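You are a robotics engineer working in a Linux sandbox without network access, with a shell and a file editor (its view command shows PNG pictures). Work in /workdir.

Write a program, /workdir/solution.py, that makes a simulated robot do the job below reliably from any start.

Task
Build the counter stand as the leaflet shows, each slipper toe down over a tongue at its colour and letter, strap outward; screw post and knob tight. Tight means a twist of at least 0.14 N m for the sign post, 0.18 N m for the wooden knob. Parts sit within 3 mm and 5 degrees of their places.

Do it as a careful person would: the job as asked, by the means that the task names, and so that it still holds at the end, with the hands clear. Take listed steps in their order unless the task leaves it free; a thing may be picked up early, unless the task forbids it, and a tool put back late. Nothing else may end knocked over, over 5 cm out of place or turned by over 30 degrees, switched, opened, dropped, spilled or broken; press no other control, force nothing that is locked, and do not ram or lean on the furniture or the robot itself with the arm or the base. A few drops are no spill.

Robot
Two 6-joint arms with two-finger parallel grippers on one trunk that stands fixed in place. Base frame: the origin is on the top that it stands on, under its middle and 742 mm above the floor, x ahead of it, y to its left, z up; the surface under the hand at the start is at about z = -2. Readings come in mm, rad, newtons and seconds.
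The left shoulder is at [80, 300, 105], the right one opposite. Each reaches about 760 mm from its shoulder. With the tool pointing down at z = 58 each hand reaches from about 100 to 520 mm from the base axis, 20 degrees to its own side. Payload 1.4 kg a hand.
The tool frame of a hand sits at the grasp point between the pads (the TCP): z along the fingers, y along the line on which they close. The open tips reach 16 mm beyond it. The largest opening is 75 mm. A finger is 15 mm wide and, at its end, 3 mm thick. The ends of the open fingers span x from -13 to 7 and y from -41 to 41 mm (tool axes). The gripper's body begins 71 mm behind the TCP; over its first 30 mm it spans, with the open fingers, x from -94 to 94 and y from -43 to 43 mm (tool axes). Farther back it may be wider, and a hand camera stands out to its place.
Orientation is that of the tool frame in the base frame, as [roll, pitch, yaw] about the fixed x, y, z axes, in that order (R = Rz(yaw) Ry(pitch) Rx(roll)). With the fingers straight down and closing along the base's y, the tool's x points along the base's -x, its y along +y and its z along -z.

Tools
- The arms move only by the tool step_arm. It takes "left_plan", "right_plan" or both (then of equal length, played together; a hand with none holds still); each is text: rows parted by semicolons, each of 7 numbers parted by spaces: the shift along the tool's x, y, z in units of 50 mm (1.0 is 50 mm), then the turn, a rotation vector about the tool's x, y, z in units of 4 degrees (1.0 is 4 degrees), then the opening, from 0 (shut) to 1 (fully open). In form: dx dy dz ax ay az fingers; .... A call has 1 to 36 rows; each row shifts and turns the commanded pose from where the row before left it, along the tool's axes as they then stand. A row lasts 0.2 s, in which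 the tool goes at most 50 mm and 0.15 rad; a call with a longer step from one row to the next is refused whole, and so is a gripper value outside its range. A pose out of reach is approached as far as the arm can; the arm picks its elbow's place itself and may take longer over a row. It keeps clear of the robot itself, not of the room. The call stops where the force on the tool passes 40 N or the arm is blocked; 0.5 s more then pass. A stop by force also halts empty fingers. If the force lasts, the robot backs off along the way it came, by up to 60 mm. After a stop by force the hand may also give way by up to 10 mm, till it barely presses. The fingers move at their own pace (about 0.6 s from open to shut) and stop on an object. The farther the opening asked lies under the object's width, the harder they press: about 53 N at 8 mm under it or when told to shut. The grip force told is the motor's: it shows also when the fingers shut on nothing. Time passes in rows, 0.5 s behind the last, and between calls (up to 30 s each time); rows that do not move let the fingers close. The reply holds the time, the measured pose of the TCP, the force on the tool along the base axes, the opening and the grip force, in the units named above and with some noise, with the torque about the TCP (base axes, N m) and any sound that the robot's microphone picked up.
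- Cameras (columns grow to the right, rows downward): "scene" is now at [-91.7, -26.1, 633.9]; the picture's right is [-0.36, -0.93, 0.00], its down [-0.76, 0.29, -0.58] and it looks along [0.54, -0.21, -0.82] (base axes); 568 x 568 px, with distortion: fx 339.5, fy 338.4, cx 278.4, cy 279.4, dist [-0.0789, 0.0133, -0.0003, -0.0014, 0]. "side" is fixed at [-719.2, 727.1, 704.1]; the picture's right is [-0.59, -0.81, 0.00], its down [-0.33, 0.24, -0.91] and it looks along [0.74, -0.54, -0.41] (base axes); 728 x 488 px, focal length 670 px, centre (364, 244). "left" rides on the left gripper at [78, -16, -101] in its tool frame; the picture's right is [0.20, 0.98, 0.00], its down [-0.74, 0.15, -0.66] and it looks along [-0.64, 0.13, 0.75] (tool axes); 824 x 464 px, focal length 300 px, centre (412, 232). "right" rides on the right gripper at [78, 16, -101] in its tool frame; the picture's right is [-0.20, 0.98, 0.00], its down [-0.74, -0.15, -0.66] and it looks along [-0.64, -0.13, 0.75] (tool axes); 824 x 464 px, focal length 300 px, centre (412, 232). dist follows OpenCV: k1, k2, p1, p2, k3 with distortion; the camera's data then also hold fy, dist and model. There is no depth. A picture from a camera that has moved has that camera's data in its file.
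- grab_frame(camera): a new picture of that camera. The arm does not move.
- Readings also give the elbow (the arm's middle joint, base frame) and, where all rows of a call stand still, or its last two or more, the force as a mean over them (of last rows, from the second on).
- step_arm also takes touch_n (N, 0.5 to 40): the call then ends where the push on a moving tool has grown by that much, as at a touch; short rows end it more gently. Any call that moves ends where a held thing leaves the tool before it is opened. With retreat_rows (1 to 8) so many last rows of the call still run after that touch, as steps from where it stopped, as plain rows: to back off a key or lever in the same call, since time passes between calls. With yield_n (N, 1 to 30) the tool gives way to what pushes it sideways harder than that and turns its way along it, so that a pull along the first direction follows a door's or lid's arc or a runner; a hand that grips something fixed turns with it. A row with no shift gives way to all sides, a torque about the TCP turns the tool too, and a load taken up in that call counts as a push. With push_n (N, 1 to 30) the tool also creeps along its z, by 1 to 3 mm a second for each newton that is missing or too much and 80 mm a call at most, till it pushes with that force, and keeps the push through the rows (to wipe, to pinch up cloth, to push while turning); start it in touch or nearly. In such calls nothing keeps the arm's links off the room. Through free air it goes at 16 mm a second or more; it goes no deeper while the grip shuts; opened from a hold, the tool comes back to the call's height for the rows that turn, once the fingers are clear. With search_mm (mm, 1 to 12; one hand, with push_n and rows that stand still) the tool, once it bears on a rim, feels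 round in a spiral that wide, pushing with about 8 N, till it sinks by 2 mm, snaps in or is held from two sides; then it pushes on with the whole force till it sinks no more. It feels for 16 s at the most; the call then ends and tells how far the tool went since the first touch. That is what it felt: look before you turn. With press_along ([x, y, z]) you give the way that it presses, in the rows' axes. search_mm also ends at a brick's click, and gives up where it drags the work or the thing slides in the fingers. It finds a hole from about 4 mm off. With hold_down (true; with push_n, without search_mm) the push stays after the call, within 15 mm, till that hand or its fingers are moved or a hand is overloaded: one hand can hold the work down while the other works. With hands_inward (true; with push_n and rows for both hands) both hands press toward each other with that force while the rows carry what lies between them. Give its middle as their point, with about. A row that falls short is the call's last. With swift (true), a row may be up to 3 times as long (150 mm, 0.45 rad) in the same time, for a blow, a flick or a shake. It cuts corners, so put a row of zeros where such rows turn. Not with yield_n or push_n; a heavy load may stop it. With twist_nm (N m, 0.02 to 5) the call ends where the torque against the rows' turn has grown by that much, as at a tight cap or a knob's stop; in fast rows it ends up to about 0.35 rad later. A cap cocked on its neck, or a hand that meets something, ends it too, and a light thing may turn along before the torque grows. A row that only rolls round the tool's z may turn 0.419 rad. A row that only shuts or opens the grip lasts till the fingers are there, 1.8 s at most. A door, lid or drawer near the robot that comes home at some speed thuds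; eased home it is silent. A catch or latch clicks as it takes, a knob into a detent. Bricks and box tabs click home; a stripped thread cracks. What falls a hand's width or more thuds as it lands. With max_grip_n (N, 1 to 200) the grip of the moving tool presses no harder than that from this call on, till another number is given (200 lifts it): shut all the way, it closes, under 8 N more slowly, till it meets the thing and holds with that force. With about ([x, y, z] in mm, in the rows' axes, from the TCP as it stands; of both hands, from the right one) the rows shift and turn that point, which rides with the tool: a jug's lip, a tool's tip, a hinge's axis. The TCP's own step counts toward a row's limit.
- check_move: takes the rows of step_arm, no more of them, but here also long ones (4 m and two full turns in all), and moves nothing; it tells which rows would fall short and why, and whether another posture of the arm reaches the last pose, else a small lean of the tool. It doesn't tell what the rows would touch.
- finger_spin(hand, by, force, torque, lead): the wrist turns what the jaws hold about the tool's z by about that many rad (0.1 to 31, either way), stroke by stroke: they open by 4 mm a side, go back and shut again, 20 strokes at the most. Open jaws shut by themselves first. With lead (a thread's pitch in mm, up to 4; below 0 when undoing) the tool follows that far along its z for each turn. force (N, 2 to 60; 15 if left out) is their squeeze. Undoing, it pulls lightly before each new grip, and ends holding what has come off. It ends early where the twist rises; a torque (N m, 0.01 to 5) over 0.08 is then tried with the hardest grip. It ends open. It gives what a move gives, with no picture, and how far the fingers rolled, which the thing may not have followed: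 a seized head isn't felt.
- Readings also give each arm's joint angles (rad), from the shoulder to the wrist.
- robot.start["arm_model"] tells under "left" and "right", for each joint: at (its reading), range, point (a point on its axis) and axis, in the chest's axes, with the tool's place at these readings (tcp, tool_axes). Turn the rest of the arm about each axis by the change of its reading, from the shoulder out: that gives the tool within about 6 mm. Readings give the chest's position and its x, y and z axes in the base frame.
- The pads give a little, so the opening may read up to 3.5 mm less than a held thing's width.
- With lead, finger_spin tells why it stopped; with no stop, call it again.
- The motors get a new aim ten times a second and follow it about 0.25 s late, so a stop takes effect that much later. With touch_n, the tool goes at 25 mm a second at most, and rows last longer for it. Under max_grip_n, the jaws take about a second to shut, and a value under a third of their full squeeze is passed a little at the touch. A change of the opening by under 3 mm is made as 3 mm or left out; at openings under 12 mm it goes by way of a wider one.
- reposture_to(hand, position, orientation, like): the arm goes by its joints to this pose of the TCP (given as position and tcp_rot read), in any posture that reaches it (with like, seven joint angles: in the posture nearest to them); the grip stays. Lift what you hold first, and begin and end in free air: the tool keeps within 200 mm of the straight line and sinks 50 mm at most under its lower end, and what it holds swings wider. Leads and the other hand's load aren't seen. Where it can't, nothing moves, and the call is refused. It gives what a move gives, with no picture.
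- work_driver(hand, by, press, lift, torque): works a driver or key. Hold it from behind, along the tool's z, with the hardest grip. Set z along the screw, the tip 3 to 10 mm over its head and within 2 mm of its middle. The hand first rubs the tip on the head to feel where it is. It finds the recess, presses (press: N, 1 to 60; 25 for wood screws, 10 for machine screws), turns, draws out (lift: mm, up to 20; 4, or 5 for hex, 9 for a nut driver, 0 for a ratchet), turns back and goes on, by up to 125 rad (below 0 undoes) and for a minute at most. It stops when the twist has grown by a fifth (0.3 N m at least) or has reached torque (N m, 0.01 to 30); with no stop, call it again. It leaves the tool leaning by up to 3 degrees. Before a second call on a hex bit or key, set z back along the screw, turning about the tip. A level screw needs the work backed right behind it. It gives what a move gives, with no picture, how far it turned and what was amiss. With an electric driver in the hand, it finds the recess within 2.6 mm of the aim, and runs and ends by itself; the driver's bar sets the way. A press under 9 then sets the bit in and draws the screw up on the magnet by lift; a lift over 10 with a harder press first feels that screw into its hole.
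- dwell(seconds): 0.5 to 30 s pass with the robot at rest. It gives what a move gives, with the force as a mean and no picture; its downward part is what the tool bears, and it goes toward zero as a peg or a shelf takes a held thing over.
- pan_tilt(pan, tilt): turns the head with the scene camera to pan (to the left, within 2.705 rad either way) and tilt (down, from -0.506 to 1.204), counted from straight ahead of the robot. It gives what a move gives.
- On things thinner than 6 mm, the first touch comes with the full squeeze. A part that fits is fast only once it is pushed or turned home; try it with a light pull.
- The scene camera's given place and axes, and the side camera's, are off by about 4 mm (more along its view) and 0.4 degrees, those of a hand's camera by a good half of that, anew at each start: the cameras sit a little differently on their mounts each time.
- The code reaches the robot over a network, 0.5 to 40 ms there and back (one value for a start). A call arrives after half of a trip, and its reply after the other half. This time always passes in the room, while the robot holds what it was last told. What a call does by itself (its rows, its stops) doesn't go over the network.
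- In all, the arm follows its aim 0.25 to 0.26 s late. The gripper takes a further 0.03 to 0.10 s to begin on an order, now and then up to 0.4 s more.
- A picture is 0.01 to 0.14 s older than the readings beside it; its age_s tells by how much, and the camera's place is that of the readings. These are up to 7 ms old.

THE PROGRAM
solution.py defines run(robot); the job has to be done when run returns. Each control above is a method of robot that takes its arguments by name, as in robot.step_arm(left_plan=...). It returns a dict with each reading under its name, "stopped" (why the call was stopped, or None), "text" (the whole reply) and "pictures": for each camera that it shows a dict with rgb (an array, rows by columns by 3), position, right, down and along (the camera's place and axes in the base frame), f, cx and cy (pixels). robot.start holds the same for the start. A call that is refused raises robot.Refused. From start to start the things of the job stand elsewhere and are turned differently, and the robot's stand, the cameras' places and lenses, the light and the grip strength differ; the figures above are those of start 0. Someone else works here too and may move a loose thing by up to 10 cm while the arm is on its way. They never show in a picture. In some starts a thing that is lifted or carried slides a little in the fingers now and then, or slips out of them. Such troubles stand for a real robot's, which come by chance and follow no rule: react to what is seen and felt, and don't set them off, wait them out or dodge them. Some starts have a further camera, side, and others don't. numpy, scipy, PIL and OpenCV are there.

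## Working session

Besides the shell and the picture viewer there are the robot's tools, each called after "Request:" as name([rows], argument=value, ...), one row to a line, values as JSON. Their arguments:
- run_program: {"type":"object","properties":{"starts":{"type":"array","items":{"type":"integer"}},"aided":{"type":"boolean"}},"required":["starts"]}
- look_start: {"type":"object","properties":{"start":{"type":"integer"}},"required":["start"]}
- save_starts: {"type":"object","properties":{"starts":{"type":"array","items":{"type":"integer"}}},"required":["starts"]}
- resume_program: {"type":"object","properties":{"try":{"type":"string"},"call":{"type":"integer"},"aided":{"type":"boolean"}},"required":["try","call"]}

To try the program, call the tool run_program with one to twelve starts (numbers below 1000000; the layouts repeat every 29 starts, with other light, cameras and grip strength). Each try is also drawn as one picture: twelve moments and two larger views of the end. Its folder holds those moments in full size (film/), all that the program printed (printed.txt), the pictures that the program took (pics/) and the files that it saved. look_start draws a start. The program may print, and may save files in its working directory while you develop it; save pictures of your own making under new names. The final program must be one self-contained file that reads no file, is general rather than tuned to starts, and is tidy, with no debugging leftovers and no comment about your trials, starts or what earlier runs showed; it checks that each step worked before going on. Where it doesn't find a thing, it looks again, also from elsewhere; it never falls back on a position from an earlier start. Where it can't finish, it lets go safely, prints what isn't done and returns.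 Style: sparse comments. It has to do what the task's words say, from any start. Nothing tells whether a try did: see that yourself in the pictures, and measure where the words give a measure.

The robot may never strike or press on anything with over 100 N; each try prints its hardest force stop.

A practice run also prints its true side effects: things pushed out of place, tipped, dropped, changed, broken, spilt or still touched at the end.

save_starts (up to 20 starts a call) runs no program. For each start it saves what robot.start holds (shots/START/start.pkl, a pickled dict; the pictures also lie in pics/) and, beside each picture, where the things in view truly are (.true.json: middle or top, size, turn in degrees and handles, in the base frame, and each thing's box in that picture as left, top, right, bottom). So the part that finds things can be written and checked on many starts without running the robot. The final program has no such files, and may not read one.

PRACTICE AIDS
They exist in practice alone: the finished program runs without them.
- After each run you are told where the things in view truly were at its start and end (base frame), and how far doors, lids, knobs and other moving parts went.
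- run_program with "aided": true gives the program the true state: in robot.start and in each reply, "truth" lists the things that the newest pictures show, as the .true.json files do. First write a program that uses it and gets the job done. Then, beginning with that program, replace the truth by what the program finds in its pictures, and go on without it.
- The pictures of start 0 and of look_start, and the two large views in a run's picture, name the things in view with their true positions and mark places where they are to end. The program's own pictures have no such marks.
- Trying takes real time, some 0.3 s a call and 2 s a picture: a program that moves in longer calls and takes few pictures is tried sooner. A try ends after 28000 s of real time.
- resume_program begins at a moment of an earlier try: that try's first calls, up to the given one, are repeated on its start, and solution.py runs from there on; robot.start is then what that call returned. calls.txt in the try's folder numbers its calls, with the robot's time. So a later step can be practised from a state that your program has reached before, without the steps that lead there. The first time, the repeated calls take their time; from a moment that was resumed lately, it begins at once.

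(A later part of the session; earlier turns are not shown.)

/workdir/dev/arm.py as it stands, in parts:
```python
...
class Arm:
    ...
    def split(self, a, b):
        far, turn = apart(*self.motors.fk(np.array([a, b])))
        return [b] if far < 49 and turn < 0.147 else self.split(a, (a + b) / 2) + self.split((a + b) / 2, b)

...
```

```bash
cd /workdir/dev; cat > m2.py <<'EOF'
import sys,glob,cv2,numpy as np
run,a,b,cols=sys.argv[1],int(sys.argv[2]),int(sys.argv[3]),int(sys.argv[4])
fs=sorted((int(f.split('/')[-1].split('_')[0]),f) for f in glob.glob(f'/workdir/runs/{run}/pics/*.png'))
w=1650//cols; h=w*464//824; ims=[]
for n,f in fs:
    if a<=n<=b:
        im=cv2.resize(cv2.imread(f),(w,h),interpolation=cv2.INTER_AREA); cv2.putText(im,f.split('/')[-1][:-4],(3,14),0,.5,(0,255,255),1); ims.append(im)
ims+=[0*ims[0]]*(-len(ims)%cols)
cv2.imwrite('/workdir/v/a.jpg',np.vstack([np.hstack(ims[i:i+cols]) for i in range(0,len(ims),cols)]))
EOF
python3 m2.py 067_start309 1082 1216 6
```

```text
(no output)
```

View /workdir/v/a.jpg

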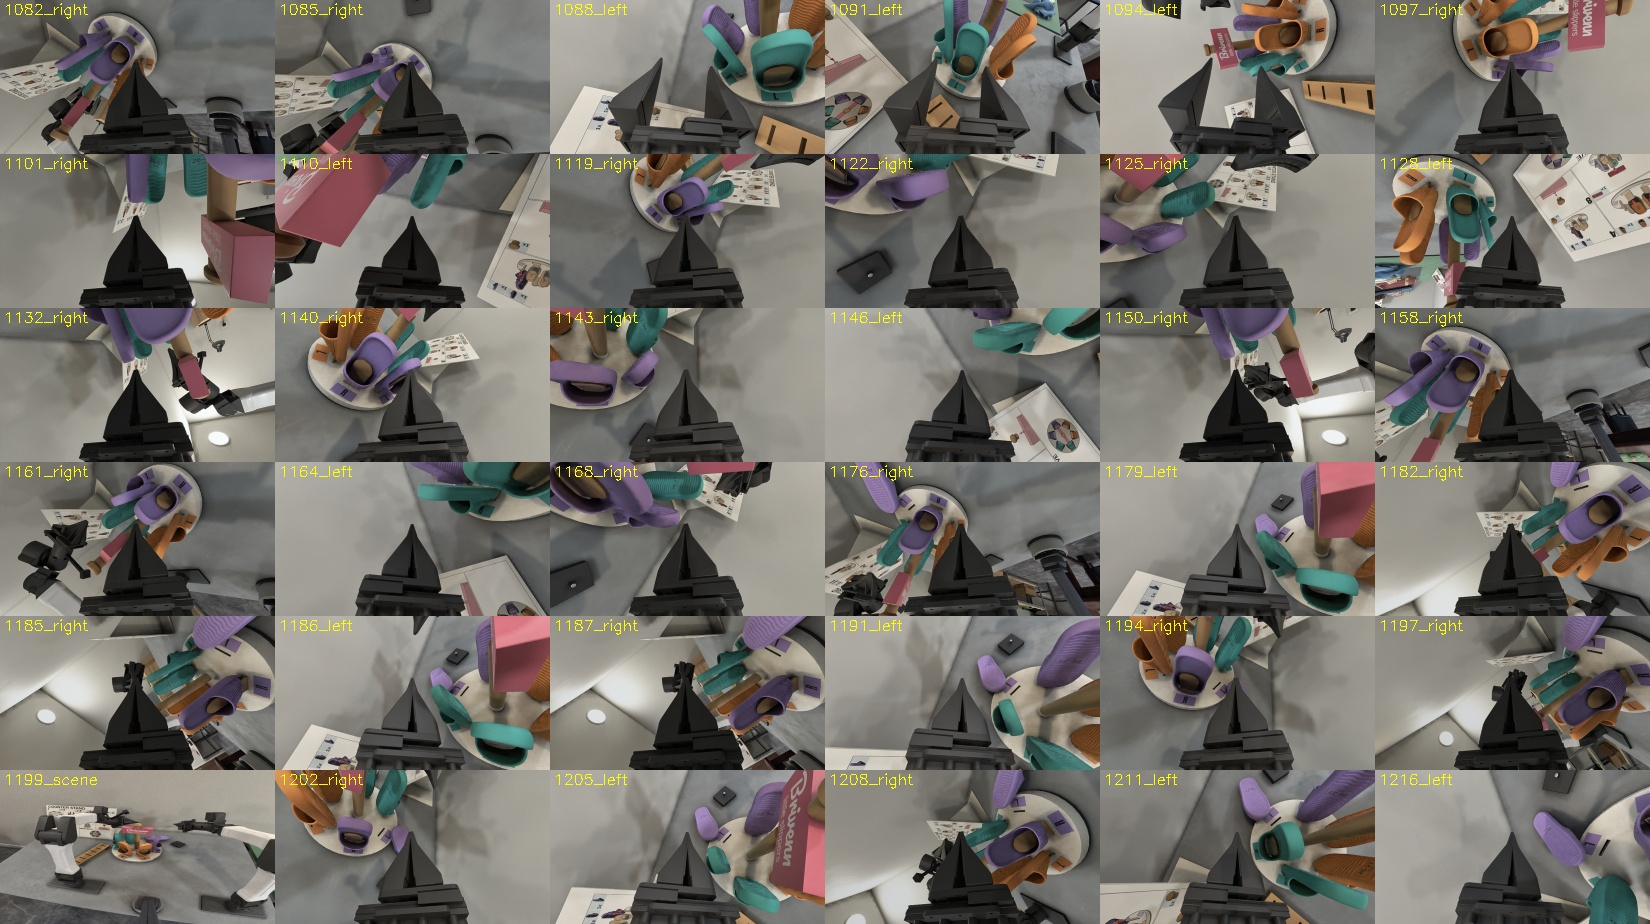

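```bash
cd /workdir/dev; wc -l *.py | tail -40; grep -n "def " job.py
```

```text
    26 q3.py
    15 q4.py
    13 q5.py
     8 q6.py
    11 q7.py
    10 q8.py
    22 q9.py
    23 s1.py
    22 s2.py
    25 s3.py
    25 s4.py
    26 s5.py
    18 s6.py
    18 s7.py
    13 s8.py
    16 s9.py
   319 scout.py
   121 see.py
    33 spy.py
    28 t10.py
     9 t12.py
     6 t13.py
     9 t14.py
    12 t15.py
    16 t16.py
    43 t17.py
    17 t18.py
    32 t19.py
    28 t20.py
     8 t21.py
    62 t22.py
    10 t23.py
    30 t24.py
    12 t25.py
    39 tboot.py
     1 tjog.py
     6 tlib.py
    10 ttrue.py
   164 vis.py
  4526 total
4:    def __init__(self, rig):
8:    def stand(self, k=0, r=0.0, z=0.0, turn=0.0):
11:    def hover(self, thing, goals, lo, hi, target=None):
31:    def move(self, thing, poses, pace):
34:    def mount(self, thing, T):
44:    def set_tongue(self, k):
53:    def insert(self, tongue, goals):
76:    def feel(self, thing, way, sides, attempt, within):
81:        def fits(stages):
94:    def slot_in(self, tongue, mouth, attempt):
100:        def way(side, size):
109:    def set_slipper(self, k):
123:    def hanging(self, k, height, sideways=0.0, outward=0.0):
128:    def hang(self, slipper, k):
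137:        def over(height, gap, *lean):
160:    def poised(self, k, height=0.0, share=1.0, sideways=0.0):
164:    def poise(self, slipper, k, way, height, sideways=0.0):
174:    def askew(self, k):
178:    def tipped(self, k):
181:    def straighten(self, k):
200:    def fingertip(self, thing, path):
216:    def steer(self, k):
246:    def find_lean(self, k):
258:    def straighten_all(self):
274:    def regrasp(self, thing, stages, grasps, widths, costs):
292:    def seat(self, thing, goal, top, depth, target=None):
297:        def way(side, size):
321:    def arc(self, arm, thing, A, G, gap, widest=True):
335:    def swing(self, arm, A, G, to, pace=0.135, **options):
337:        def angle():
347:    def make_room(self, arm, A, G, hi, lo):
350:    def goals(self, thing):
356:    def start_thread(self, thing, depth, target=None):
385:    def wrench(self, thing, A, height):
401:    def screw(self, thing, home, height, torque, firm, pause=None):
417:        def stroke(length, pace, limit):
444:    def thread_sign(self, sign, post):
459:    def find_turn(self, sign, T):
465:    def skew(self, sign):
468:    def align_sign(self, sign):
498:    def move_aside(self, thing):
507:    def clear_way(self):
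514:    def set_post(self):
521:    def set_sign(self):
527:    def set_knob(self):
540:    def sign_within(self, low, high):
546:    def check_sign(self):
550:    def steps(self):
563:    def recover(self):
582:    def attempt(self, step, arguments):
597:    def clear_hands(self):
607:def run(robot):
```

```bash
cd /workdir/dev; cat job.py
```

```text
# The leaflet's steps.

class Job(Carrier):
    def __init__(self, rig):
        super().__init__(rig)
        self.tongues, self.slippers = {}, {}

    def stand(self, k=0, r=0.0, z=0.0, turn=0.0):
        return self.rig.cal.base() @ pose(rz((60 * k + turn) * DEG), polar(60 * k * DEG) * r + z * UP)

    def hover(self, thing, goals, lo, hi, target=None):
        """Hold the thing over one of the goals with both cameras on it; lo and hi bound the part of it that matters."""
        third = (hi[2] - lo[2]) / 3 * UP
        points = np.vstack([corners(lo, hi), corners(lo + third, hi - third)])
        for attempt in range(4):
            goal, way = self.bring(thing, goals)
            arm, backdrops, place = thing.hand, len(self.rig.backdrops), goal.T
            low = place @ inv(thing.grip)
            q = arm.chain.ik(np.array([shifted(low, goal.rise * UP), low, backed(low, way, 50)]))[0]
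            self.travel(arm, q[0])
            self.watch(arm, at(thing.place, points), [thing.name, target and target.name], q)
            if target:
                self.rig.loosen(target, np.multiply(target.play[0], [0.6, 0.6, 0.1, 0.6, 0.4, 0.4]), target.play[1])
            self.check_held(thing, beside=target)
            if attempt < 2 and (len(self.rig.backdrops) > backdrops or apart(goal.T, place)[0] > 15):
                continue
            if self.place_costs(arm, thing, inv(thing.grip)[None], np.array([thing.width]), [goal], 2)[0][0, 0] < 20:
                return goal, way
        raise Trouble("the %s keeps shifting in the fingers" % thing.name)

    def move(self, thing, poses, pace):
        thing.hand.trace([T @ inv(thing.grip) for T in poses], pace)

    def mount(self, thing, T):
        """Measure where a part has come to rest on the stand."""
        thing.T, thing.mounted, thing.lost = T, True, False
        self.rig.loosen(thing, *thing.play)
        seen = self.rig.observe(self.rig.arms, thing)[0] or self.measure(thing, *thing.play)
        if not (seen or isinstance(thing, Sign) and self.find_turn(thing, T)):
            thing.mounted, thing.lost, thing.home = False, True, None
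            raise Trouble("the %s did not stay in its place" % thing.name)
        note("MOUNTED", thing.name, untwist(inv(T) @ thing.T) * [1, 1, 1, 57, 57, 57])

    def set_tongue(self, k):
        goals = [self.goal(self.stand(k, SLOT_R, -17, turn), 38) for turn in (90, -90)]
        rack = self.rig.things["rack"]
        if k not in self.tongues or self.tongues[k] in rack.seats:
            self.tongues[k] = min(rack.seats, key=lambda tongue: self.pick_costs(tongue, goals)[0].min())
        if not self.tongues[k].mounted:
            self.insert(self.tongues[k], goals)
        self.rig.free_slots.remove(k)

    def insert(self, tongue, goals):
        for attempt in range(10):
            if attempt % 2 == 0:
                goal, way = self.hover(tongue, goals, [-18, 0, -18], [18, 0, 50])
                arm, tongue.home = tongue.hand, shifted(goal.T, -5 * UP)
            mouth = shifted(goal.T, 17 * UP)
            self.move(tongue, [shifted(mouth, 9 * UP)], 5)
            arm.learn()
            self.check_held(tongue, STEADY)
            self.slot_in(tongue, shifted(goal.T, 17 * UP), attempt)
            note("slot", attempt, offset(tongue, mouth))
            if offset(tongue, mouth)[2] < -6 and abs(offset(tongue, mouth)[0]) < 4 + attempt / 2:
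                self.move(tongue, [shifted(mouth, -22 * UP)], 3)
                if offset(tongue, mouth)[2] < -13:
                    break
            arm.line(shifted(arm.T, (8 - offset(tongue, mouth)[2]) * UP), 4)
            if attempt % 2:
                self.shun(arm.other, tongue)
        else:
            raise Trouble("the %s does not go into its slot" % tongue.name)
        self.release(tongue, way)
        self.mount(tongue, shifted(goal.T, -5 * UP))

    def feel(self, thing, way, sides, attempt, within):
        """Lead the thing by way(side, size), a list of poses with the force to bear at each, as far as there is room."""
        arm = thing.hand
        space = arm.space(hand_balls(arm.gap))

        def fits(stages):
            q, room = arm.chain.ik(np.array([T for T, _ in stages]) @ inv(thing.grip))
            return room.min() > 0 and space.clearance(q, 10).min() > 4

        for size in (1, 0.6, 0.25, 0):
            options = [way(side, size) for side in sides if not size or fits(way(side, size))]
            if options:
                poses, forces = zip(*options[attempt % len(options)])
                note("feel", size, len(options))
                self.move(thing, [shifted(poses[0], 4 * UP)], 7)
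                trim = arm.settle(poses[0] @ inv(thing.grip), within, thing.grip[:3, 3], 4)
                return arm.trace([T @ inv(thing.grip) for T in poses[1:]], 2.2, forces[1:], thing.grip[:3, 3], trim)

    def slot_in(self, tongue, mouth, attempt):
        """Drag one corner across the slot till it drops in, slide it to the slot's end and set the tongue upright."""
        stages = ((-5, -2.3, 4, 8, 10, 0, 0, 0), (-5, -2.3, 0, 8, 10, 0, 0, 0), (-5, -2.3, -1, 8, 10, 0, 0, 1),
                  (-4, 0, -2, 8, 8, 0, 2, 1), (0, 0, -4, 8, 0, 2, 0.5, 1), (0, 0, -5, 0, 0, 1.5, 0, 1.5),
                  (0, 0, -11, 0, 0, 0, 0, 1.5))

        def way(side, size):
            u, v = side
            corner = np.array([18 * u, 2 * v, 0])
            return [(mouth @ pose(ry(tilt * u * size * DEG) @ rx(-lean * v * size * DEG), corner + [x * u, y * v, z])
                     @ pose(p=-corner), mouth[:3, :3] @ np.multiply(force, [u * size, v * size, -1]))
                    for x, y, z, tilt, lean, *force in stages]

        self.feel(tongue, way, ((1, 1), (-1, -1), (1, -1), (-1, 1)), attempt, 2)

    def set_slipper(self, k):
        if k not in self.slippers:
            colour = PLACES[k][0]
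            pair = [t for t in self.rig.things.values() if isinstance(t, Slipper) and t.colour == colour]
            for slipper, side in zip(sorted(pair, key=lambda t: t.rightness), "LR"):
                self.slippers[PLACES.index((colour, side))] = slipper
                slipper.rightness = 99 if side == "R" else -99
                slipper.wear(side)
        if not self.slippers[k].mounted:
            self.hang(self.slippers[k], k)
        for _ in range(3):
            if abs(self.askew(k)) < 5 or not self.straighten(k):
                break

    def hanging(self, k, height, sideways=0.0, outward=0.0):
        """The axes of a slipper over tongue k, at its toe, when it leans toward its little toe and outward."""
        lean = rx(sideways * DEG * (1 if PLACES[k][1] == "R" else -1)) @ ry(outward * DEG)
        return self.stand(k, SLOT_R, height) @ pose(lean @ axes([1, 0, 0], -UP))

    def hang(self, slipper, k):
        tongue = self.tongues[k]
        goals = [self.goal(self.hanging(k, early) @ pose(p=[0, -82, -20]), 114 - early, early / 10)
                 for early in (0, 15, 30, 45, 57)]
        goal, way = self.hover(slipper, goals, [-25, 20, 10], [25, 125, 25], tongue)
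        arm = slipper.hand
        if slipper.width > 30 and arm.gap < 0.8 * slipper.width:
            arm.grip(5.5)

        def over(height, gap, *lean):
            tip = at(tongue.T, [0, 0, 122]) - self.stand(k, SLOT_R, 100)[:3, 3]
            toe = shifted(self.hanging(k, height, *lean), tip * np.clip(height / 70, 0, 1))
            return toe @ pose(p=-at(slipper.strain, [0, 82, gap]))

        slipper.home = self.poised(k)
        for attempt in range(5):
            self.move(slipper, [over(110, 25)], 4)
            arm.learn()
            self.check_held(slipper, STEADY, tongue)
            self.move(slipper, [over(103, 25 + attempt), over(91, 25 + attempt), over(83, 18.5 - attempt), over(58, 19.5)], 2.5)
            note("threading", offset(slipper, over(58, 19.5)), arm.force)
            self.check_held(slipper, STEADY, tongue)
            miss = at(inv(over(58, 19.5)), at(slipper.place, [0, 57, 20])) - [0, 57, 20]
            note("threaded", miss)
            if miss[1] > -8 and abs(miss[2]) < 7:
                break
            arm.line(shifted(arm.T, (50 + miss[1]) * UP), 5)
        else:
            raise Trouble("the %s does not go over its tongue" % slipper.name)
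        self.move(slipper, [over((172 - goal.rise) / 2, 20)], 4)
        self.poise(slipper, k, way, 112 - goal.rise)

    def poised(self, k, height=0.0, share=1.0, sideways=0.0):
        """Balanced on its toe and leaning lightly on the tongue, a slipper does not tip sideways."""
        return self.hanging(k, height, sideways - 1.4, 4.2 * share) @ pose(p=[0, -82, -18.5])

    def poise(self, slipper, k, way, height, sideways=0.0):
        ends = np.array([self.poised(k, height, share, sideways) for share in (1, 0.7, 0.4, 0)])
        costs = price(slipper.hand, slipper, ends @ inv(slipper.grip), np.full(len(ends), slipper.width), 0, 2)[0]
        end = ends[np.argmax(np.r_[np.isfinite(costs[:-1]), True])]
        self.move(slipper, [shifted(end, 4 * UP), end], 3)
        note("lowered", slipper.width, slipper.hand.gap, lie(self, k, slipper.place))
        self.release(slipper, way)
        self.mount(slipper, self.poised(k))
        note("REST", k, lie(self, k, slipper.T), " true", truek(self, k))

    def askew(self, k):
        """How far the slipper has tipped toward its little toe."""
        return at(inv(self.poised(k)) @ self.slippers[k].T, [0, 0, 15])[0] * (1 if PLACES[k][1] == "R" else -1)

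    def tipped(self, k):
        return self.slippers[k].T[2, 2] > 4 * DEG or not -6.5 < self.askew(k) < 9.5

    def straighten(self, k):
        """Take the slipper by its heel and poise it anew; tells whether a hand can get there."""
        slipper = self.slippers[k]
        heel = (slipper.grasps[:, 1, 3] < -10) & (slipper.costs < 1)
        grasps, widths = slipper.grasps[heel], slipper.widths[heel]
        choice = self.regrasp(slipper, [slipper.T, self.poised(k, 4), self.poised(k, -2)], grasps, widths, 2.0 * (widths < 30))
        if choice:
            arm, g, (way, *_, back) = choice
            note("RETAKE", arm.name, slipper.trim, widths[g], self.askew(k))
            self.mount(slipper, slipper.T)
            if self.close_on(arm, slipper.T @ grasps[g], way, widths[g], slipper):
                self.attach(slipper, arm, widths[g], slipper.T)
                self.rig.loosen(slipper, LOOSE)
                self.rig.observe(self.rig.arms, slipper)
                self.poise(slipper, k, back, -2, slipper.trim)
                if abs(self.askew(k)) > 5:
                    slipper.trim -= 1.4 * np.sign(self.askew(k))
        return bool(choice)

    def fingertip(self, thing, path):
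        """The arm, its poses and the corner of its shut fingers best suited to follow a path over the top of the thing."""
        n, options = 15000, []
        R = Rot.from_euler("ZYZ", self.rig.rng.uniform([0, 115, 0], [360, 180, 360], (n, 3)) * DEG).as_matrix()
        tips, W = FINGERTIPS[(R[:, 2] @ FINGERTIPS.T).argmin(1)], np.tile(np.eye(4), (len(path), n, 1, 1))
        W[..., :3, :3], W[..., :3, 3] = R, path[:, None] - np.einsum("nij,nj->ni", R, tips)
        for arm in self.rig.arms:
            (q, room), space = arm.chain.ik(W), arm.space(hand_balls(0, 14), [thing.name], True)
            clear = np.where((room.min(0) > 0.03) & (tips[:, 2] > 0), 25.0, 0)
            for postures in q:
                if clear.max() > 8:
                    clear[clear > 8] = np.minimum(clear[clear > 8], space.clearance(postures[clear > 8], 25))
            options += [(25 / (clear[i] - 5) + 0.2 / (room[:, i].min() + 0.03) + 2 * R[i, 2, 2], arm, W[:, i], tips[i])
                        for i in np.flatnonzero(clear > 8)]
        return min(options, key=lambda option: option[0], default=())[1:]

    def steer(self, k):
        """Lead the heel past the middle with a fingertip on top of it, so that the tongue pries the toe back, and return."""
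        slipper, across, toe = self.slippers[k], self.stand(k)[:3, 1], [0, 80, 10]
        crept = 0.45 * ((at(slipper.T, toe) - at(self.poised(k), toe)) @ across) * across
        start, end = at(slipper.T, slipper.heel), at(self.poised(k, -1, 1.5), slipper.heel) + crept
        for share in (1, 0.5, 0):
            past = at(self.poised(k, -1, 1, -8 * share * np.sign(self.askew(k))), slipper.heel) + (1 - share) * crept
            choice = self.fingertip(slipper, np.array([start + 16 * UP, start, past, end, end + 16 * UP]))
            if choice:
                break
        else:
            return False
        arm, W, tip = choice
        note("ROCK", k, arm.name, share, W[0, :3, 2], tip, crept @ across)
        self.set_jaws(arm, 0)
        with suppress(Blocked):
            self.travel(arm, arm.chain.ik(W[0])[0])
            self.rig.sight_base(arm.look())
            arm.trace(W[[0, 1, 1]], 4, np.outer([0, 0, -2], UP), tip)
            arm.trace(W[1:3], 5, np.outer([-2, -2], UP), tip)
            arm.trace([arm.T, shifted(W[3], (past - at(arm.T, tip)) * [0.7, 0.7, 0])], 5, np.outer([-2, -2], UP), tip)
            self.rig.robot.grab_frame(camera="scene")  # DEV
            note("  led", self.stand(k)[:3, :3].T @ (at(arm.T, tip) - end), truek(self, k))
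            arm.line(shifted(arm.T, 20 * UP), 4)
            self.rig.robot.grab_frame(camera="scene")  # DEV
            note("  left", truek(self, k))
            slipper.T = shifted(self.poised(k), crept)
            self.withdraw(arm)
            return True

    def find_lean(self, k):
        slipper = self.slippers[k]
        for view in self.views_of(slipper, 3, 170):
            fits = [self.rig.fit(slipper, view, self.poised(k, -2, *lean), variance(*slipper.play), 8)
                    for lean in ((1.5, -8), (1.5, 0), (1.5, 10), (-1, 0), (-3, 0))]
            fit = max(fits, key=lambda fit: fit.met)
            note("lean?", k, fit.met, fit.share, lie(self, k, fit.T), " true", truek(self, k))
            if fit.met > 60 and fit.share > 0.75:
                slipper.T = fit.T
                return
        self.mount(slipper, slipper.T)

    def straighten_all(self):
        """Work on the post jogs the base, and a slipper that tips sideways tilts its tongue in the slot."""
        for k in range(6):
            if not self.slippers[k].mounted:
                self.hang(self.slippers[k], k)
        for k in range(6):
            self.find_lean(k)
        for _ in range(5):
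            moved = [k for k in filter(self.tipped, range(6)) if self.straighten(k) or self.steer(k)]
            for k in sorted({(k + step) % 6 for k in moved for step in (-1, 0, 1)}):
                self.find_lean(k)
            if not moved:
                break
        for k in filter(self.tipped, range(6)):
            print("The slipper at %s %s still leans." % PLACES[k])

    def regrasp(self, thing, stages, grasps, widths, costs):
        """Bring up the hand best suited to lead a mounted thing through the stages; gives it, its grasp and its ways."""
< truncated lines 276-305 >
...size, 0, -push]) for x, z, tilt, pull, push in stages]

        for attempt in range(12):
            self.move(thing, [shifted(goal.T, (top + 8) * UP)], 4)
            thing.hand.learn()
            self.check_held(thing, STEADY, target)
            self.feel(thing, way, (0, 180, 90, 270), attempt, 0.8)
            note("seat", attempt, offset(thing, goal.T) - top * UP, thing.hand.force)
            if offset(thing, goal.T)[2] < top - depth + 0.5:
                self.check_held(thing, STEADY, target)
                note("seated?", offset(thing, goal.T) - top * UP)
                if offset(thing, goal.T)[2] < top - depth and np.hypot(*offset(thing, goal.T)[:2]) < 1.2 * depth:
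                    return
        self.shun(thing.hand.other, thing)
        raise Trouble("the %s does not go onto its pin" % thing.name)

    def arc(self, arm, thing, A, G, gap, widest=True):
        """The widest or the nearest range of turns about the axis of A through which the arm can carry the grasp G."""
        angles = np.arange(-360, 361, 6) * DEG
        turns = np.tile(np.eye(4), (len(angles), 1, 1))
        turns[:, :3, :3] = spin(2, angles)
        q, room = arm.chain.ik(A @ turns @ G)
        ok = room > (0.12 if widest else 0.03)
        if ok.any():
            ok[ok] = arm.space(hand_balls(gap, 9), [thing.name], True).clearance(q[ok], 14) > (12 if widest else 9)
        runs, count = ndimage.label(ok)
        spans = [angles[runs == k + 1] for k in range(count)]
        span = max(spans, key=lambda a: len(a) if widest else -np.abs(a).min(), default=[0.0])
        return span[-1], span[0]

    def swing(self, arm, A, G, to, pace=0.135, **options):
        """Carry the grasp round the axis of A to that angle; tells why it stopped, and the angle reached."""
        def angle():
            return arm.turned + wrap(heading((inv(A) @ arm.T @ inv(G))[:3, 0]) - arm.turned)

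        start = angle()
        shares = eased(abs(to - start), pace, 5 if options else 2)
        stop = arm.through([A @ pose(rz(start + (to - start) * s)) @ G for s in shares], **options)
        arm.turned = (start + to) / 2
        arm.turned = angle()
        return stop, arm.turned

    def make_room(self, arm, A, G, hi, lo):
        self.give_way(arm, arm.chain.ik(np.array([A @ pose(rz(a)) @ G for a in np.linspace(hi, lo, 12)]))[0], 30)

    def goals(self, thing):
        if isinstance(thing, Sign):
            return [self.goal(self.stand(z=192, turn=a), 76, 0 if a % 180 == 0 else 1.5) for a in range(0, 360, 30)]
        z = 6 if isinstance(thing, Post) else 248
        return [self.goal(self.stand(z=z, turn=a), 22, twist=70 * DEG) for a in range(0, 360, 15)]

    def start_thread(self, thing, depth, target=None):
        """Set the thing on its threaded pin, which enters it by depth, and turn it till it holds."""
        low, high = (-110, 28) if target else (-10, 110)
        goal, way = self.hover(thing, self.goals(thing), [-13, -13, low], [13, 13, high], target)
        arm, thing.home = thing.hand, shifted(goal.T, -0.5 * UP)
        for _ in range(4):
            self.seat(thing, goal, depth, 0.55 * depth, target)
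            A, G = shifted(goal.T, -2 * UP), inv(thing.grip)
            lo = max(self.arc(arm, thing, shifted(goal.T, z * UP), G, thing.width + 12, False)[1] for z in (0, 8))
            lo = min(lo, -24 * DEG)
            self.make_room(arm, A, G, 0, lo)
            arm.turned, thing.mounted = 0, True
            self.swing(arm, A, G, lo, 0.1)
            before = offset(thing, goal.T)[2]
            note("swung")
            arm.line(shifted(arm.T, 6.5 * UP), 2)
            thing.mounted = offset(thing, goal.T)[2] - before < 3
            note("thread", lo / DEG, before, offset(thing, goal.T)[2] - before, arm.force)
            if thing.mounted:
                arm.anchor()
                arm.let_go()
                arm.jaws(thing.width + 18)
                thing.T = shifted(goal.T, -0.5 * UP)
                self.rig.cal.shake_base(1)
                self.swing(arm, goal.T, G, 0)
                return self.withdraw(arm, way)
            self.swing(arm, shifted(goal.T, (depth + 4) * UP), G, 0, 0.1)
        raise Trouble("the thread of the %s does not catch" % thing.name)

    def wrench(self, thing, A, height):
        """The arm and grasp with the longest stroke round the thing, that stroke, and the angle and way to come in at.
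        A deep grasp is preferred, since it bears more torque."""
        options, width = [], thing.widths[0]
        for arm, depth, (G, _, _) in product(self.rig.arms, (9, 4), fan([0, 0, height], [0, 1, 0], -UP, thing.swings, width)):
            G = G @ pose(p=depth * UP)
            hi, lo = self.arc(arm, thing, A, G, width + 18)
            angles = np.linspace(hi, lo, 9)
            cost, ways = price(arm, thing, np.array([A @ pose(rz(a)) @ G for a in angles]), np.full(9, width + 8), 0)
            k = cost.argmin()
            options.append((cost[k] / 20 + (lo - hi) * (0.55 + depth / 20), arm, G, hi, lo, angles[k], ways[k]))
        best = min(options, key=lambda option: option[0])
        if best[0] > -20 * DEG:
            raise Trouble("no room to turn the %s" % thing.name)
        return best[1:]

    def screw(self, thing, home, height, torque, firm, pause=None):
        """Run the thing down in quick strokes, tighten it slowly till it is firm, and try whether it stands the torque.
        With pause, leave off after so many turns."""
        rig, gap = self.rig, thing.widths[0] + 18
        start = at(inv(self.stand()), thing.T[:3, 3])[2]
        arm, G, hi, lo, entry, way = self.wrench(thing, self.stand(z=home + 1), height)
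        note("SCREW", arm.name, G[:3, 2], G[2, 0], hi / DEG, lo / DEG, entry / DEG, start)
        A = self.stand(z=start)
        self.make_room(arm, A, G, hi, lo)
        self.set_jaws(arm, gap)
        arm.turned = entry
        self.approach(arm, A @ pose(rz(entry)) @ G, way)
        rig.loosen(thing, *thing.play)
        rig.observe([arm], thing)
        arm.line(self.stand(z=start) @ pose(rz(entry)) @ G, 10)

        def stroke(length, pace, limit):
            self.swing(arm, A, G, hi)
            arm.learn()
            arm.grip(200, 2)
            if abs(arm.gap - thing.widths[0]) > 6:
                raise Trouble("the fingers miss the %s" % thing.name)
            stop, reached = self.swing(arm, A, G, max(hi - length, lo), pace, twist_nm=limit)
            note("stroke", turns, limit, stop and stop[:17], (hi - reached) / DEG, arm.gap, arm.torque, arm.force)
            arm.jaws(gap)
            return "torque" in (stop or ""), hi - reached

        turns, tight = 0.0, False
        while not tight and turns < (pause or 10):
            A = self.stand(z=max(home, start - 1.25 * turns))
            stopped, angle = stroke(np.pi, 0.135, torque + 0.03)
            turns += max(angle, 1) / (2 * np.pi)
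            if stopped:
                for limit in (firm, firm, torque + 0.05):
                    stopped, angle = stroke(30 * DEG, 0.03, limit)
                tight = stopped and angle < 12 * DEG
        self.swing(arm, A, G, entry)
        self.withdraw(arm, way)
        rig.cal.shake_base(2)
        self.mount(thing, A if pause else self.stand(z=home))
        if not pause and (not tight or at(inv(self.stand()), thing.T[:3, 3])[2] > home + 2.5):
            raise Trouble("the %s does not get tight" % thing.name)

    def thread_sign(self, sign, post):
        goal, way = self.hover(sign, self.goals(sign), [-40, -10, -110], [40, 10, 50], post)
        sign.home = shifted(goal.T, -2 * UP)
        self.seat(sign, goal, 59, 3.5, post)
        for _ in range(8):
            z = offset(sign, goal.T)[2]
            note("sign down", offset(sign, goal.T), sign.hand.force)
            if z < 2:
                break
            rocking = [goal.T @ pose(rot(polar(a) * 1.5 * DEG * (a < 6)), max(z - 3.5 * a, -2) * UP)
                       for a in np.arange(1, 5) * np.pi / 2]
            self.move(sign, rocking, 3)
        self.release(sign, way)
        self.mount(sign, shifted(goal.T, -2 * UP))

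    def find_turn(self, sign, T):
        """Until the knob is tight, a touch sets the sign spinning on the post."""
        clues = [(view, self.evidence(view, sign)) for view in self.views_of(sign, 2)]
        sign.T = max((T @ pose(rz(a * DEG)) for a in range(-90, 90, 3)), key=lambda S: joint_agreement(sign, S, clues))
        return self.measure(sign, *sign.play)

    def skew(self, sign):
        return wrap(2 * heading((inv(self.stand()) @ sign.T)[:3, 0])) / 2

    def align_sign(self, sign):
        """Turn the sign to a little short of its place, since tightening the knob takes it along."""
        rig, slack = self.rig, 0.0
        for allowed in np.linspace(1.5, 3.2, 7) * DEG:
            off = self.skew(sign) - DEG
            note("sign off", off / DEG, slack / DEG)
            if abs(off) < allowed:
                return
            off += np.sign(off) * slack
            for share in (1, 0.5, 0.25):
                stages = [sign.T @ pose(rz(-off * share * s)) for s in (0, 0.5, 1)]
                choice = self.regrasp(sign, stages, sign.grasps, sign.widths, np.where(sign.widths > 30, np.inf, sign.costs))
                if choice:
                    break
            else:
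                break
            arm, g, (way, _, back) = choice
            if np.linalg.norm(offset(sign, arm.other.T)) < 140:
                arm.other.park()
            rig.observe([arm], sign)
            A, G = sign.T, sign.grasps[g]
            if self.close_on(arm, A @ G, way, 20, sign):
                arm.turned = 0
                sign.T = A @ pose(rz(self.swing(arm, A, G, -off * share, 0.06)[1]))
                arm.jaws(opening(20))
                self.withdraw(arm, back)
            self.mount(sign, sign.T)
            slack = np.clip(abs(off * share) - apart(A, sign.T)[1], 0, 6 * DEG)
        raise Trouble("the sign is not square to its place")

    def move_aside(self, thing):
        for _ in range(4):
            if thing.hand:
                self.put_down(thing, self.goals(thing))
            self.make_sure(thing)
            if self.prospect(thing, thing.T, [thing.costs] * 2) < MAKESHIFT + 5:
                return
            self.take(thing, self.goals(thing))

    def clear_way(self):
        """Move the sign and the knob now if the slippers on the stand would keep the hands from them."""
        for thing in (self.rig.things[name] for name in ("sign", "knob")):
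            self.attempt(self.move_aside, (thing,))
            if thing.hand:
                self.put_down(thing)

    def set_post(self):
        post = self.rig.things["post"]
        if not post.mounted:
            self.start_thread(post, 6)
        # Firmer than the knob, which would else turn the post on, and the sign with it.
        self.screw(post, 0, 174, 0.14, 0.35)

    def set_sign(self):
        sign = self.rig.things["sign"]
        if not sign.mounted:
            self.thread_sign(sign, self.rig.things["post"])
        self.align_sign(sign)

    def set_knob(self):
        """The loose sign creeps round while the knob is run down, so it is checked before the last turn clamps it."""
        knob, sign = self.rig.things["knob"], self.rig.things["sign"]
        if not knob.mounted:
            self.start_thread(knob, 3, sign)
        if offset(knob, self.stand())[2] > 245:
            self.screw(knob, 240, 21, 0.18, 0.31, pause=5)
        if not self.sign_within(-1.5, 2.8):
            self.align_sign(sign)
        self.screw(knob, 240, 21, 0.18, 0.31)
        if not self.sign_within(-5, 3.7):
            raise Trouble("the sign turns with the knob")

    def sign_within(self, low, high):
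        sign = self.rig.things["sign"]
        self.mount(sign, sign.T)
        note("SIGN AT", low, self.skew(sign) / DEG)
        return low < self.skew(sign) / DEG < high

    def check_sign(self):
        if not self.sign_within(-5, 4.5):
            self.set_knob()

    def steps(self):
        yield "looking over the table", self.survey, ()
        for k in sorted(range(6), key=lambda k: -self.stand(k, SLOT_R)[0, 3]):
            yield "the tongue at %s %s" % PLACES[k], self.set_tongue, (k,)
        yield "making room round the stand", self.clear_way, ()
        for k in sorted(range(6), key=lambda k: ((k // 2 + 1) % 3, -self.stand(k, SLOT_R)[0, 3])):
            yield "the slipper at %s %s" % PLACES[k], self.set_slipper, (k,)
        yield "the post", self.set_post, ()
        yield "the sign", self.set_sign, ()
        yield "the knob", self.set_knob, ()
        yield "setting the slippers straight", self.straighten_all, ()
        yield "a last look at the sign", self.check_sign, ()

    def recover(self):
        """Free the hands, and see where a part that has left them has got to."""
        for arm in self.rig.arms:
            if arm.held and arm.held.mounted:
                arm.let_go()
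            self.get_clear(arm)
        for thing in self.loose():
            if thing.lost and thing.source is not None:
                last, source, thing.source = thing.T, thing.source, None
                if thing.home is not None and np.hypot(*(last - thing.home)[:2, 3]) < 15:
                    with suppress(Trouble):
                        self.mount(thing, thing.home)
                elif np.hypot(*(last - source)[:2, 3]) < 15 and not thing.fallen:
                    thing.T, thing.lost = source, False
                    thing.lost = not self.measure(thing, [2, 2, 1, 1.5, 1.5, 3])
                if thing.lost:
                    below = [*at(last, thing.middle)[:2], self.level(thing, last[:3, 3]) + 20]
                    thing.T, thing.fallen = pose(thing.rests[-1][:3, :3], below) @ pose(p=-thing.middle), True

    def attempt(self, step, arguments):
        for k in range(8):
            try:
                if k:
                    self.recover()
                for arm in self.rig.arms:
                    if k in (2, 4, 6) and arm.held:
                        self.put_down(arm.held)
                return step(*arguments)
            except (Trouble, self.rig.robot.Refused) as trouble:
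                note("TROUBLE", trouble)
                reason = str(trouble)
                print("Setback:", reason)
        return reason

    def clear_hands(self):
        with suppress(Trouble, self.rig.robot.Refused):
            self.recover()
        for arm in sorted(self.rig.arms, key=lambda arm: not arm.held):
            with suppress(Trouble, self.rig.robot.Refused):
                if arm.held:
                    self.put_down(arm.held)
                arm.park()


def run(robot):
    job, reason = Job(Rig(robot)), None
    for name, step, arguments in job.steps():
        reason = reason or job.attempt(step, arguments)
        if reason:
            print("Not done:", name)
    job.clear_hands()
    print("Stopped: " + reason if reason else "The stand is built.")
```

```bash
cd /workdir/dev; sed -n 274,292p job.py; grep -n "def " carry.py arm.py
```

```text
    def regrasp(self, thing, stages, grasps, widths, costs):
        """Bring up the hand best suited to lead a mounted thing through the stages; gives it, its grasp and its ways."""
        prices = np.array([[price(arm, thing, T @ grasps, widths, 0) for T in stages] for arm in self.rig.arms])
        total = prices[:, :, 0].sum(1) + costs
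        for _ in range(4):
            k, g = np.unravel_index(total.argmin(), total.shape)
            if np.isinf(total[k, g]):
                break
            arm, ways = self.rig.arms[k], prices[k, :, 1, g]
            self.set_jaws(arm, opening(widths[g]))
            with suppress(Blocked):
                self.approach(arm, stages[0] @ grasps[g], ways[0])
                return arm, g, ways
            total[k] += 3 * (np.abs(grasps - grasps[g]).max((1, 2)) < 0.4)
            for arm in self.rig.arms:
                self.get_clear(arm)
        return None

    def seat(self, thing, goal, top, depth, target=None):
carry.py:9:    def __init__(self, base, T, rise, cost, twist):
carry.py:13:    def T(self):
carry.py:17:def offset(thing, T):
carry.py:21:def opening(width):
carry.py:25:def backed(W, way, far):
carry.py:33:def price(arm, thing, W, widths, rise, lenient=0):
carry.py:56:    def goal(self, T, rise, cost=0.0, twist=0.0):
carry.py:59:    def place_costs(self, arm, thing, G, widths, goals, lenient=0):
carry.py:69:    def sharing(self, thing, G, width):
carry.py:81:    def values(self, thing, goals, depth):
carry.py:92:    def bring(self, thing, goals):
carry.py:107:    def holds(self, thing):
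carry.py:114:    def rise(self, thing):
carry.py:122:    def pick_costs(self, thing, goals):
carry.py:132:    def take(self, thing, goals):
carry.py:184:    def draw_out(self, tongue, rack, way):
carry.py:200:    def came_along(self, tongue, foot, before, after):
carry.py:215:    def approach(self, arm, W, way):
carry.py:229:    def travel(self, arm, q, onward=()):
carry.py:235:    def get_clear(self, arm):
carry.py:242:    def set_jaws(self, arm, gap):
carry.py:251:    def close_on(self, arm, W, way, width, thing):
carry.py:267:    def attach(self, thing, arm, width, T):
carry.py:271:    def check_held(self, thing, spread=LOOSE, beside=None):
carry.py:295:    def blends(self, view, thing):
carry.py:307:    def shun(self, arm, thing):
carry.py:310:    def seek_in_hand(self, thing, views):
carry.py:314:        def slid(x):
carry.py:317:        def value(x):
carry.py:320:        def refined(x):
carry.py:336:    def release(self, thing, way, gap=None):
carry.py:342:    def withdraw(self, arm, way=None):
carry.py:353:    def put_down(self, thing, goals=None):
carry.py:382:    def drag(self, thing, goals):
carry.py:419:    def room(self, thing, T):
carry.py:426:    def prospect(self, thing, T, values):
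carry.py:434:    def meetings(self, thing, G):
carry.py:455:    def hand_over(self, thing, goals, limit):
carry.py:497:    def watch(self, arm, points, names, postures):
arm.py:11:def note(*what):  # DEV
arm.py:15:def gravity_torque(chain, q):
arm.py:38:    def __init__(self):
arm.py:42:    def part(self, arm, which, x=None):
arm.py:45:    def base(self, x=None):
arm.py:49:    def reset(self, slot, cover, value=0):
arm.py:53:    def set_base(self, T, spread):
arm.py:56:    def moved(self, arm, amount):
arm.py:63:    def shake_base(self, far):
arm.py:66:    def distrust(self, arm):
arm.py:71:    def slopes(self, predict, x):
arm.py:75:    def doubt(self, predict):
arm.py:79:    def update(self, predict, seen, fit, floor=0.0, gate=np.inf):
arm.py:99:    def __init__(self):
arm.py:104:    def lag(self, load):
arm.py:107:    def bias(self, load):
arm.py:110:    def learn(self, way, load, off):
arm.py:124:    def __init__(self, rig, name):
arm.py:134:    def read(self, reply):
arm.py:145:    def set_limits(self):
arm.py:150:    def error(self, q, x=None, load=None):
arm.py:156:    def mount(self, x=None):
arm.py:159:    def stance(self, x=None):
arm.py:164:    def q(self):
arm.py:167:    def tool(self, x=None):
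arm.py:173:    def camera(self, x=None):
arm.py:177:    def other(self):
arm.py:180:    def body(self):
arm.py:184:    def balls(self, q=None):
arm.py:188:    def space(self, hand=None, ignore=(), alone=False):
arm.py:194:    def rows(self, aims):
arm.py:200:    def allowed(self, qs):
arm.py:209:    def send(self, aims, rest=1, **options):
arm.py:233:    def let_go(self):
arm.py:239:    def lose(self):
arm.py:244:    def split(self, a, b):
arm.py:248:    def anchor(self):
arm.py:257:    def yields(self, q, force, point):
arm.py:261:    def droop(self, q):
arm.py:264:    def track(self, aims):
arm.py:279:    def learn(self):
arm.py:290:    def aims_for(self, qs):
arm.py:303:    def follow(self, way, onward=()):
arm.py:316:    def goto(self, q, onward=()):
arm.py:324:    def through(self, Ts, forces=(), point=(0, 0, 0), trim=0, **options):
arm.py:337:    def line(self, T, pace=15.0):
arm.py:340:    def trace(self, Ts, pace, forces=None, point=(0, 0, 0), trim=0):
arm.py:348:    def settle(self, T, within, point, tries):
arm.py:365:    def jaws(self, gap, rest=2, **options):
arm.py:369:    def grip(self, force, rows=3):
arm.py:373:    def look(self):
arm.py:383:    def fit_mount(self):
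arm.py:390:    def viewpoints(self, points, near, far, low=40, high=90, toward=None, count=6000, aside=0.5):
arm.py:403:    def frames(self, points, C=None):
arm.py:411:    def take_best(self, q, cost, margin):
arm.py:421:    def fold(self):
arm.py:426:    def park(self, postures=()):
arm.py:434:    def parked(self):
arm.py:438:def eased(length, pace, ramp=2):
arm.py:449:    def __init__(self, robot):
arm.py:463:    def floor(self):
arm.py:466:    def record(self, *a):  # DEV
arm.py:469:    def call(self, name, **arguments):
arm.py:475:    def solids(self):
arm.py:480:    def visible(self, eye, P, balls, names, colour=None):
arm.py:493:    def screened(self, outline, T, view, names, colour):
arm.py:494:        def seen(eye):
arm.py:501:    def fit(self, thing, view, guess, prior, reach=6):
arm.py:505:    def loosen(self, thing, spread, pivot=np.eye(4)):
arm.py:513:    def update(self, view, place, fit, floor=0.0, gate=60):
arm.py:528:    def sight(self, thing, view, share=0.5):
arm.py:532:        def place(x):
arm.py:548:    def sight_base(self, view, rough=False):
arm.py:571:    def observe(self, arms, *things):
arm.py:578:    def calibrate(self, arm, count=6):
```

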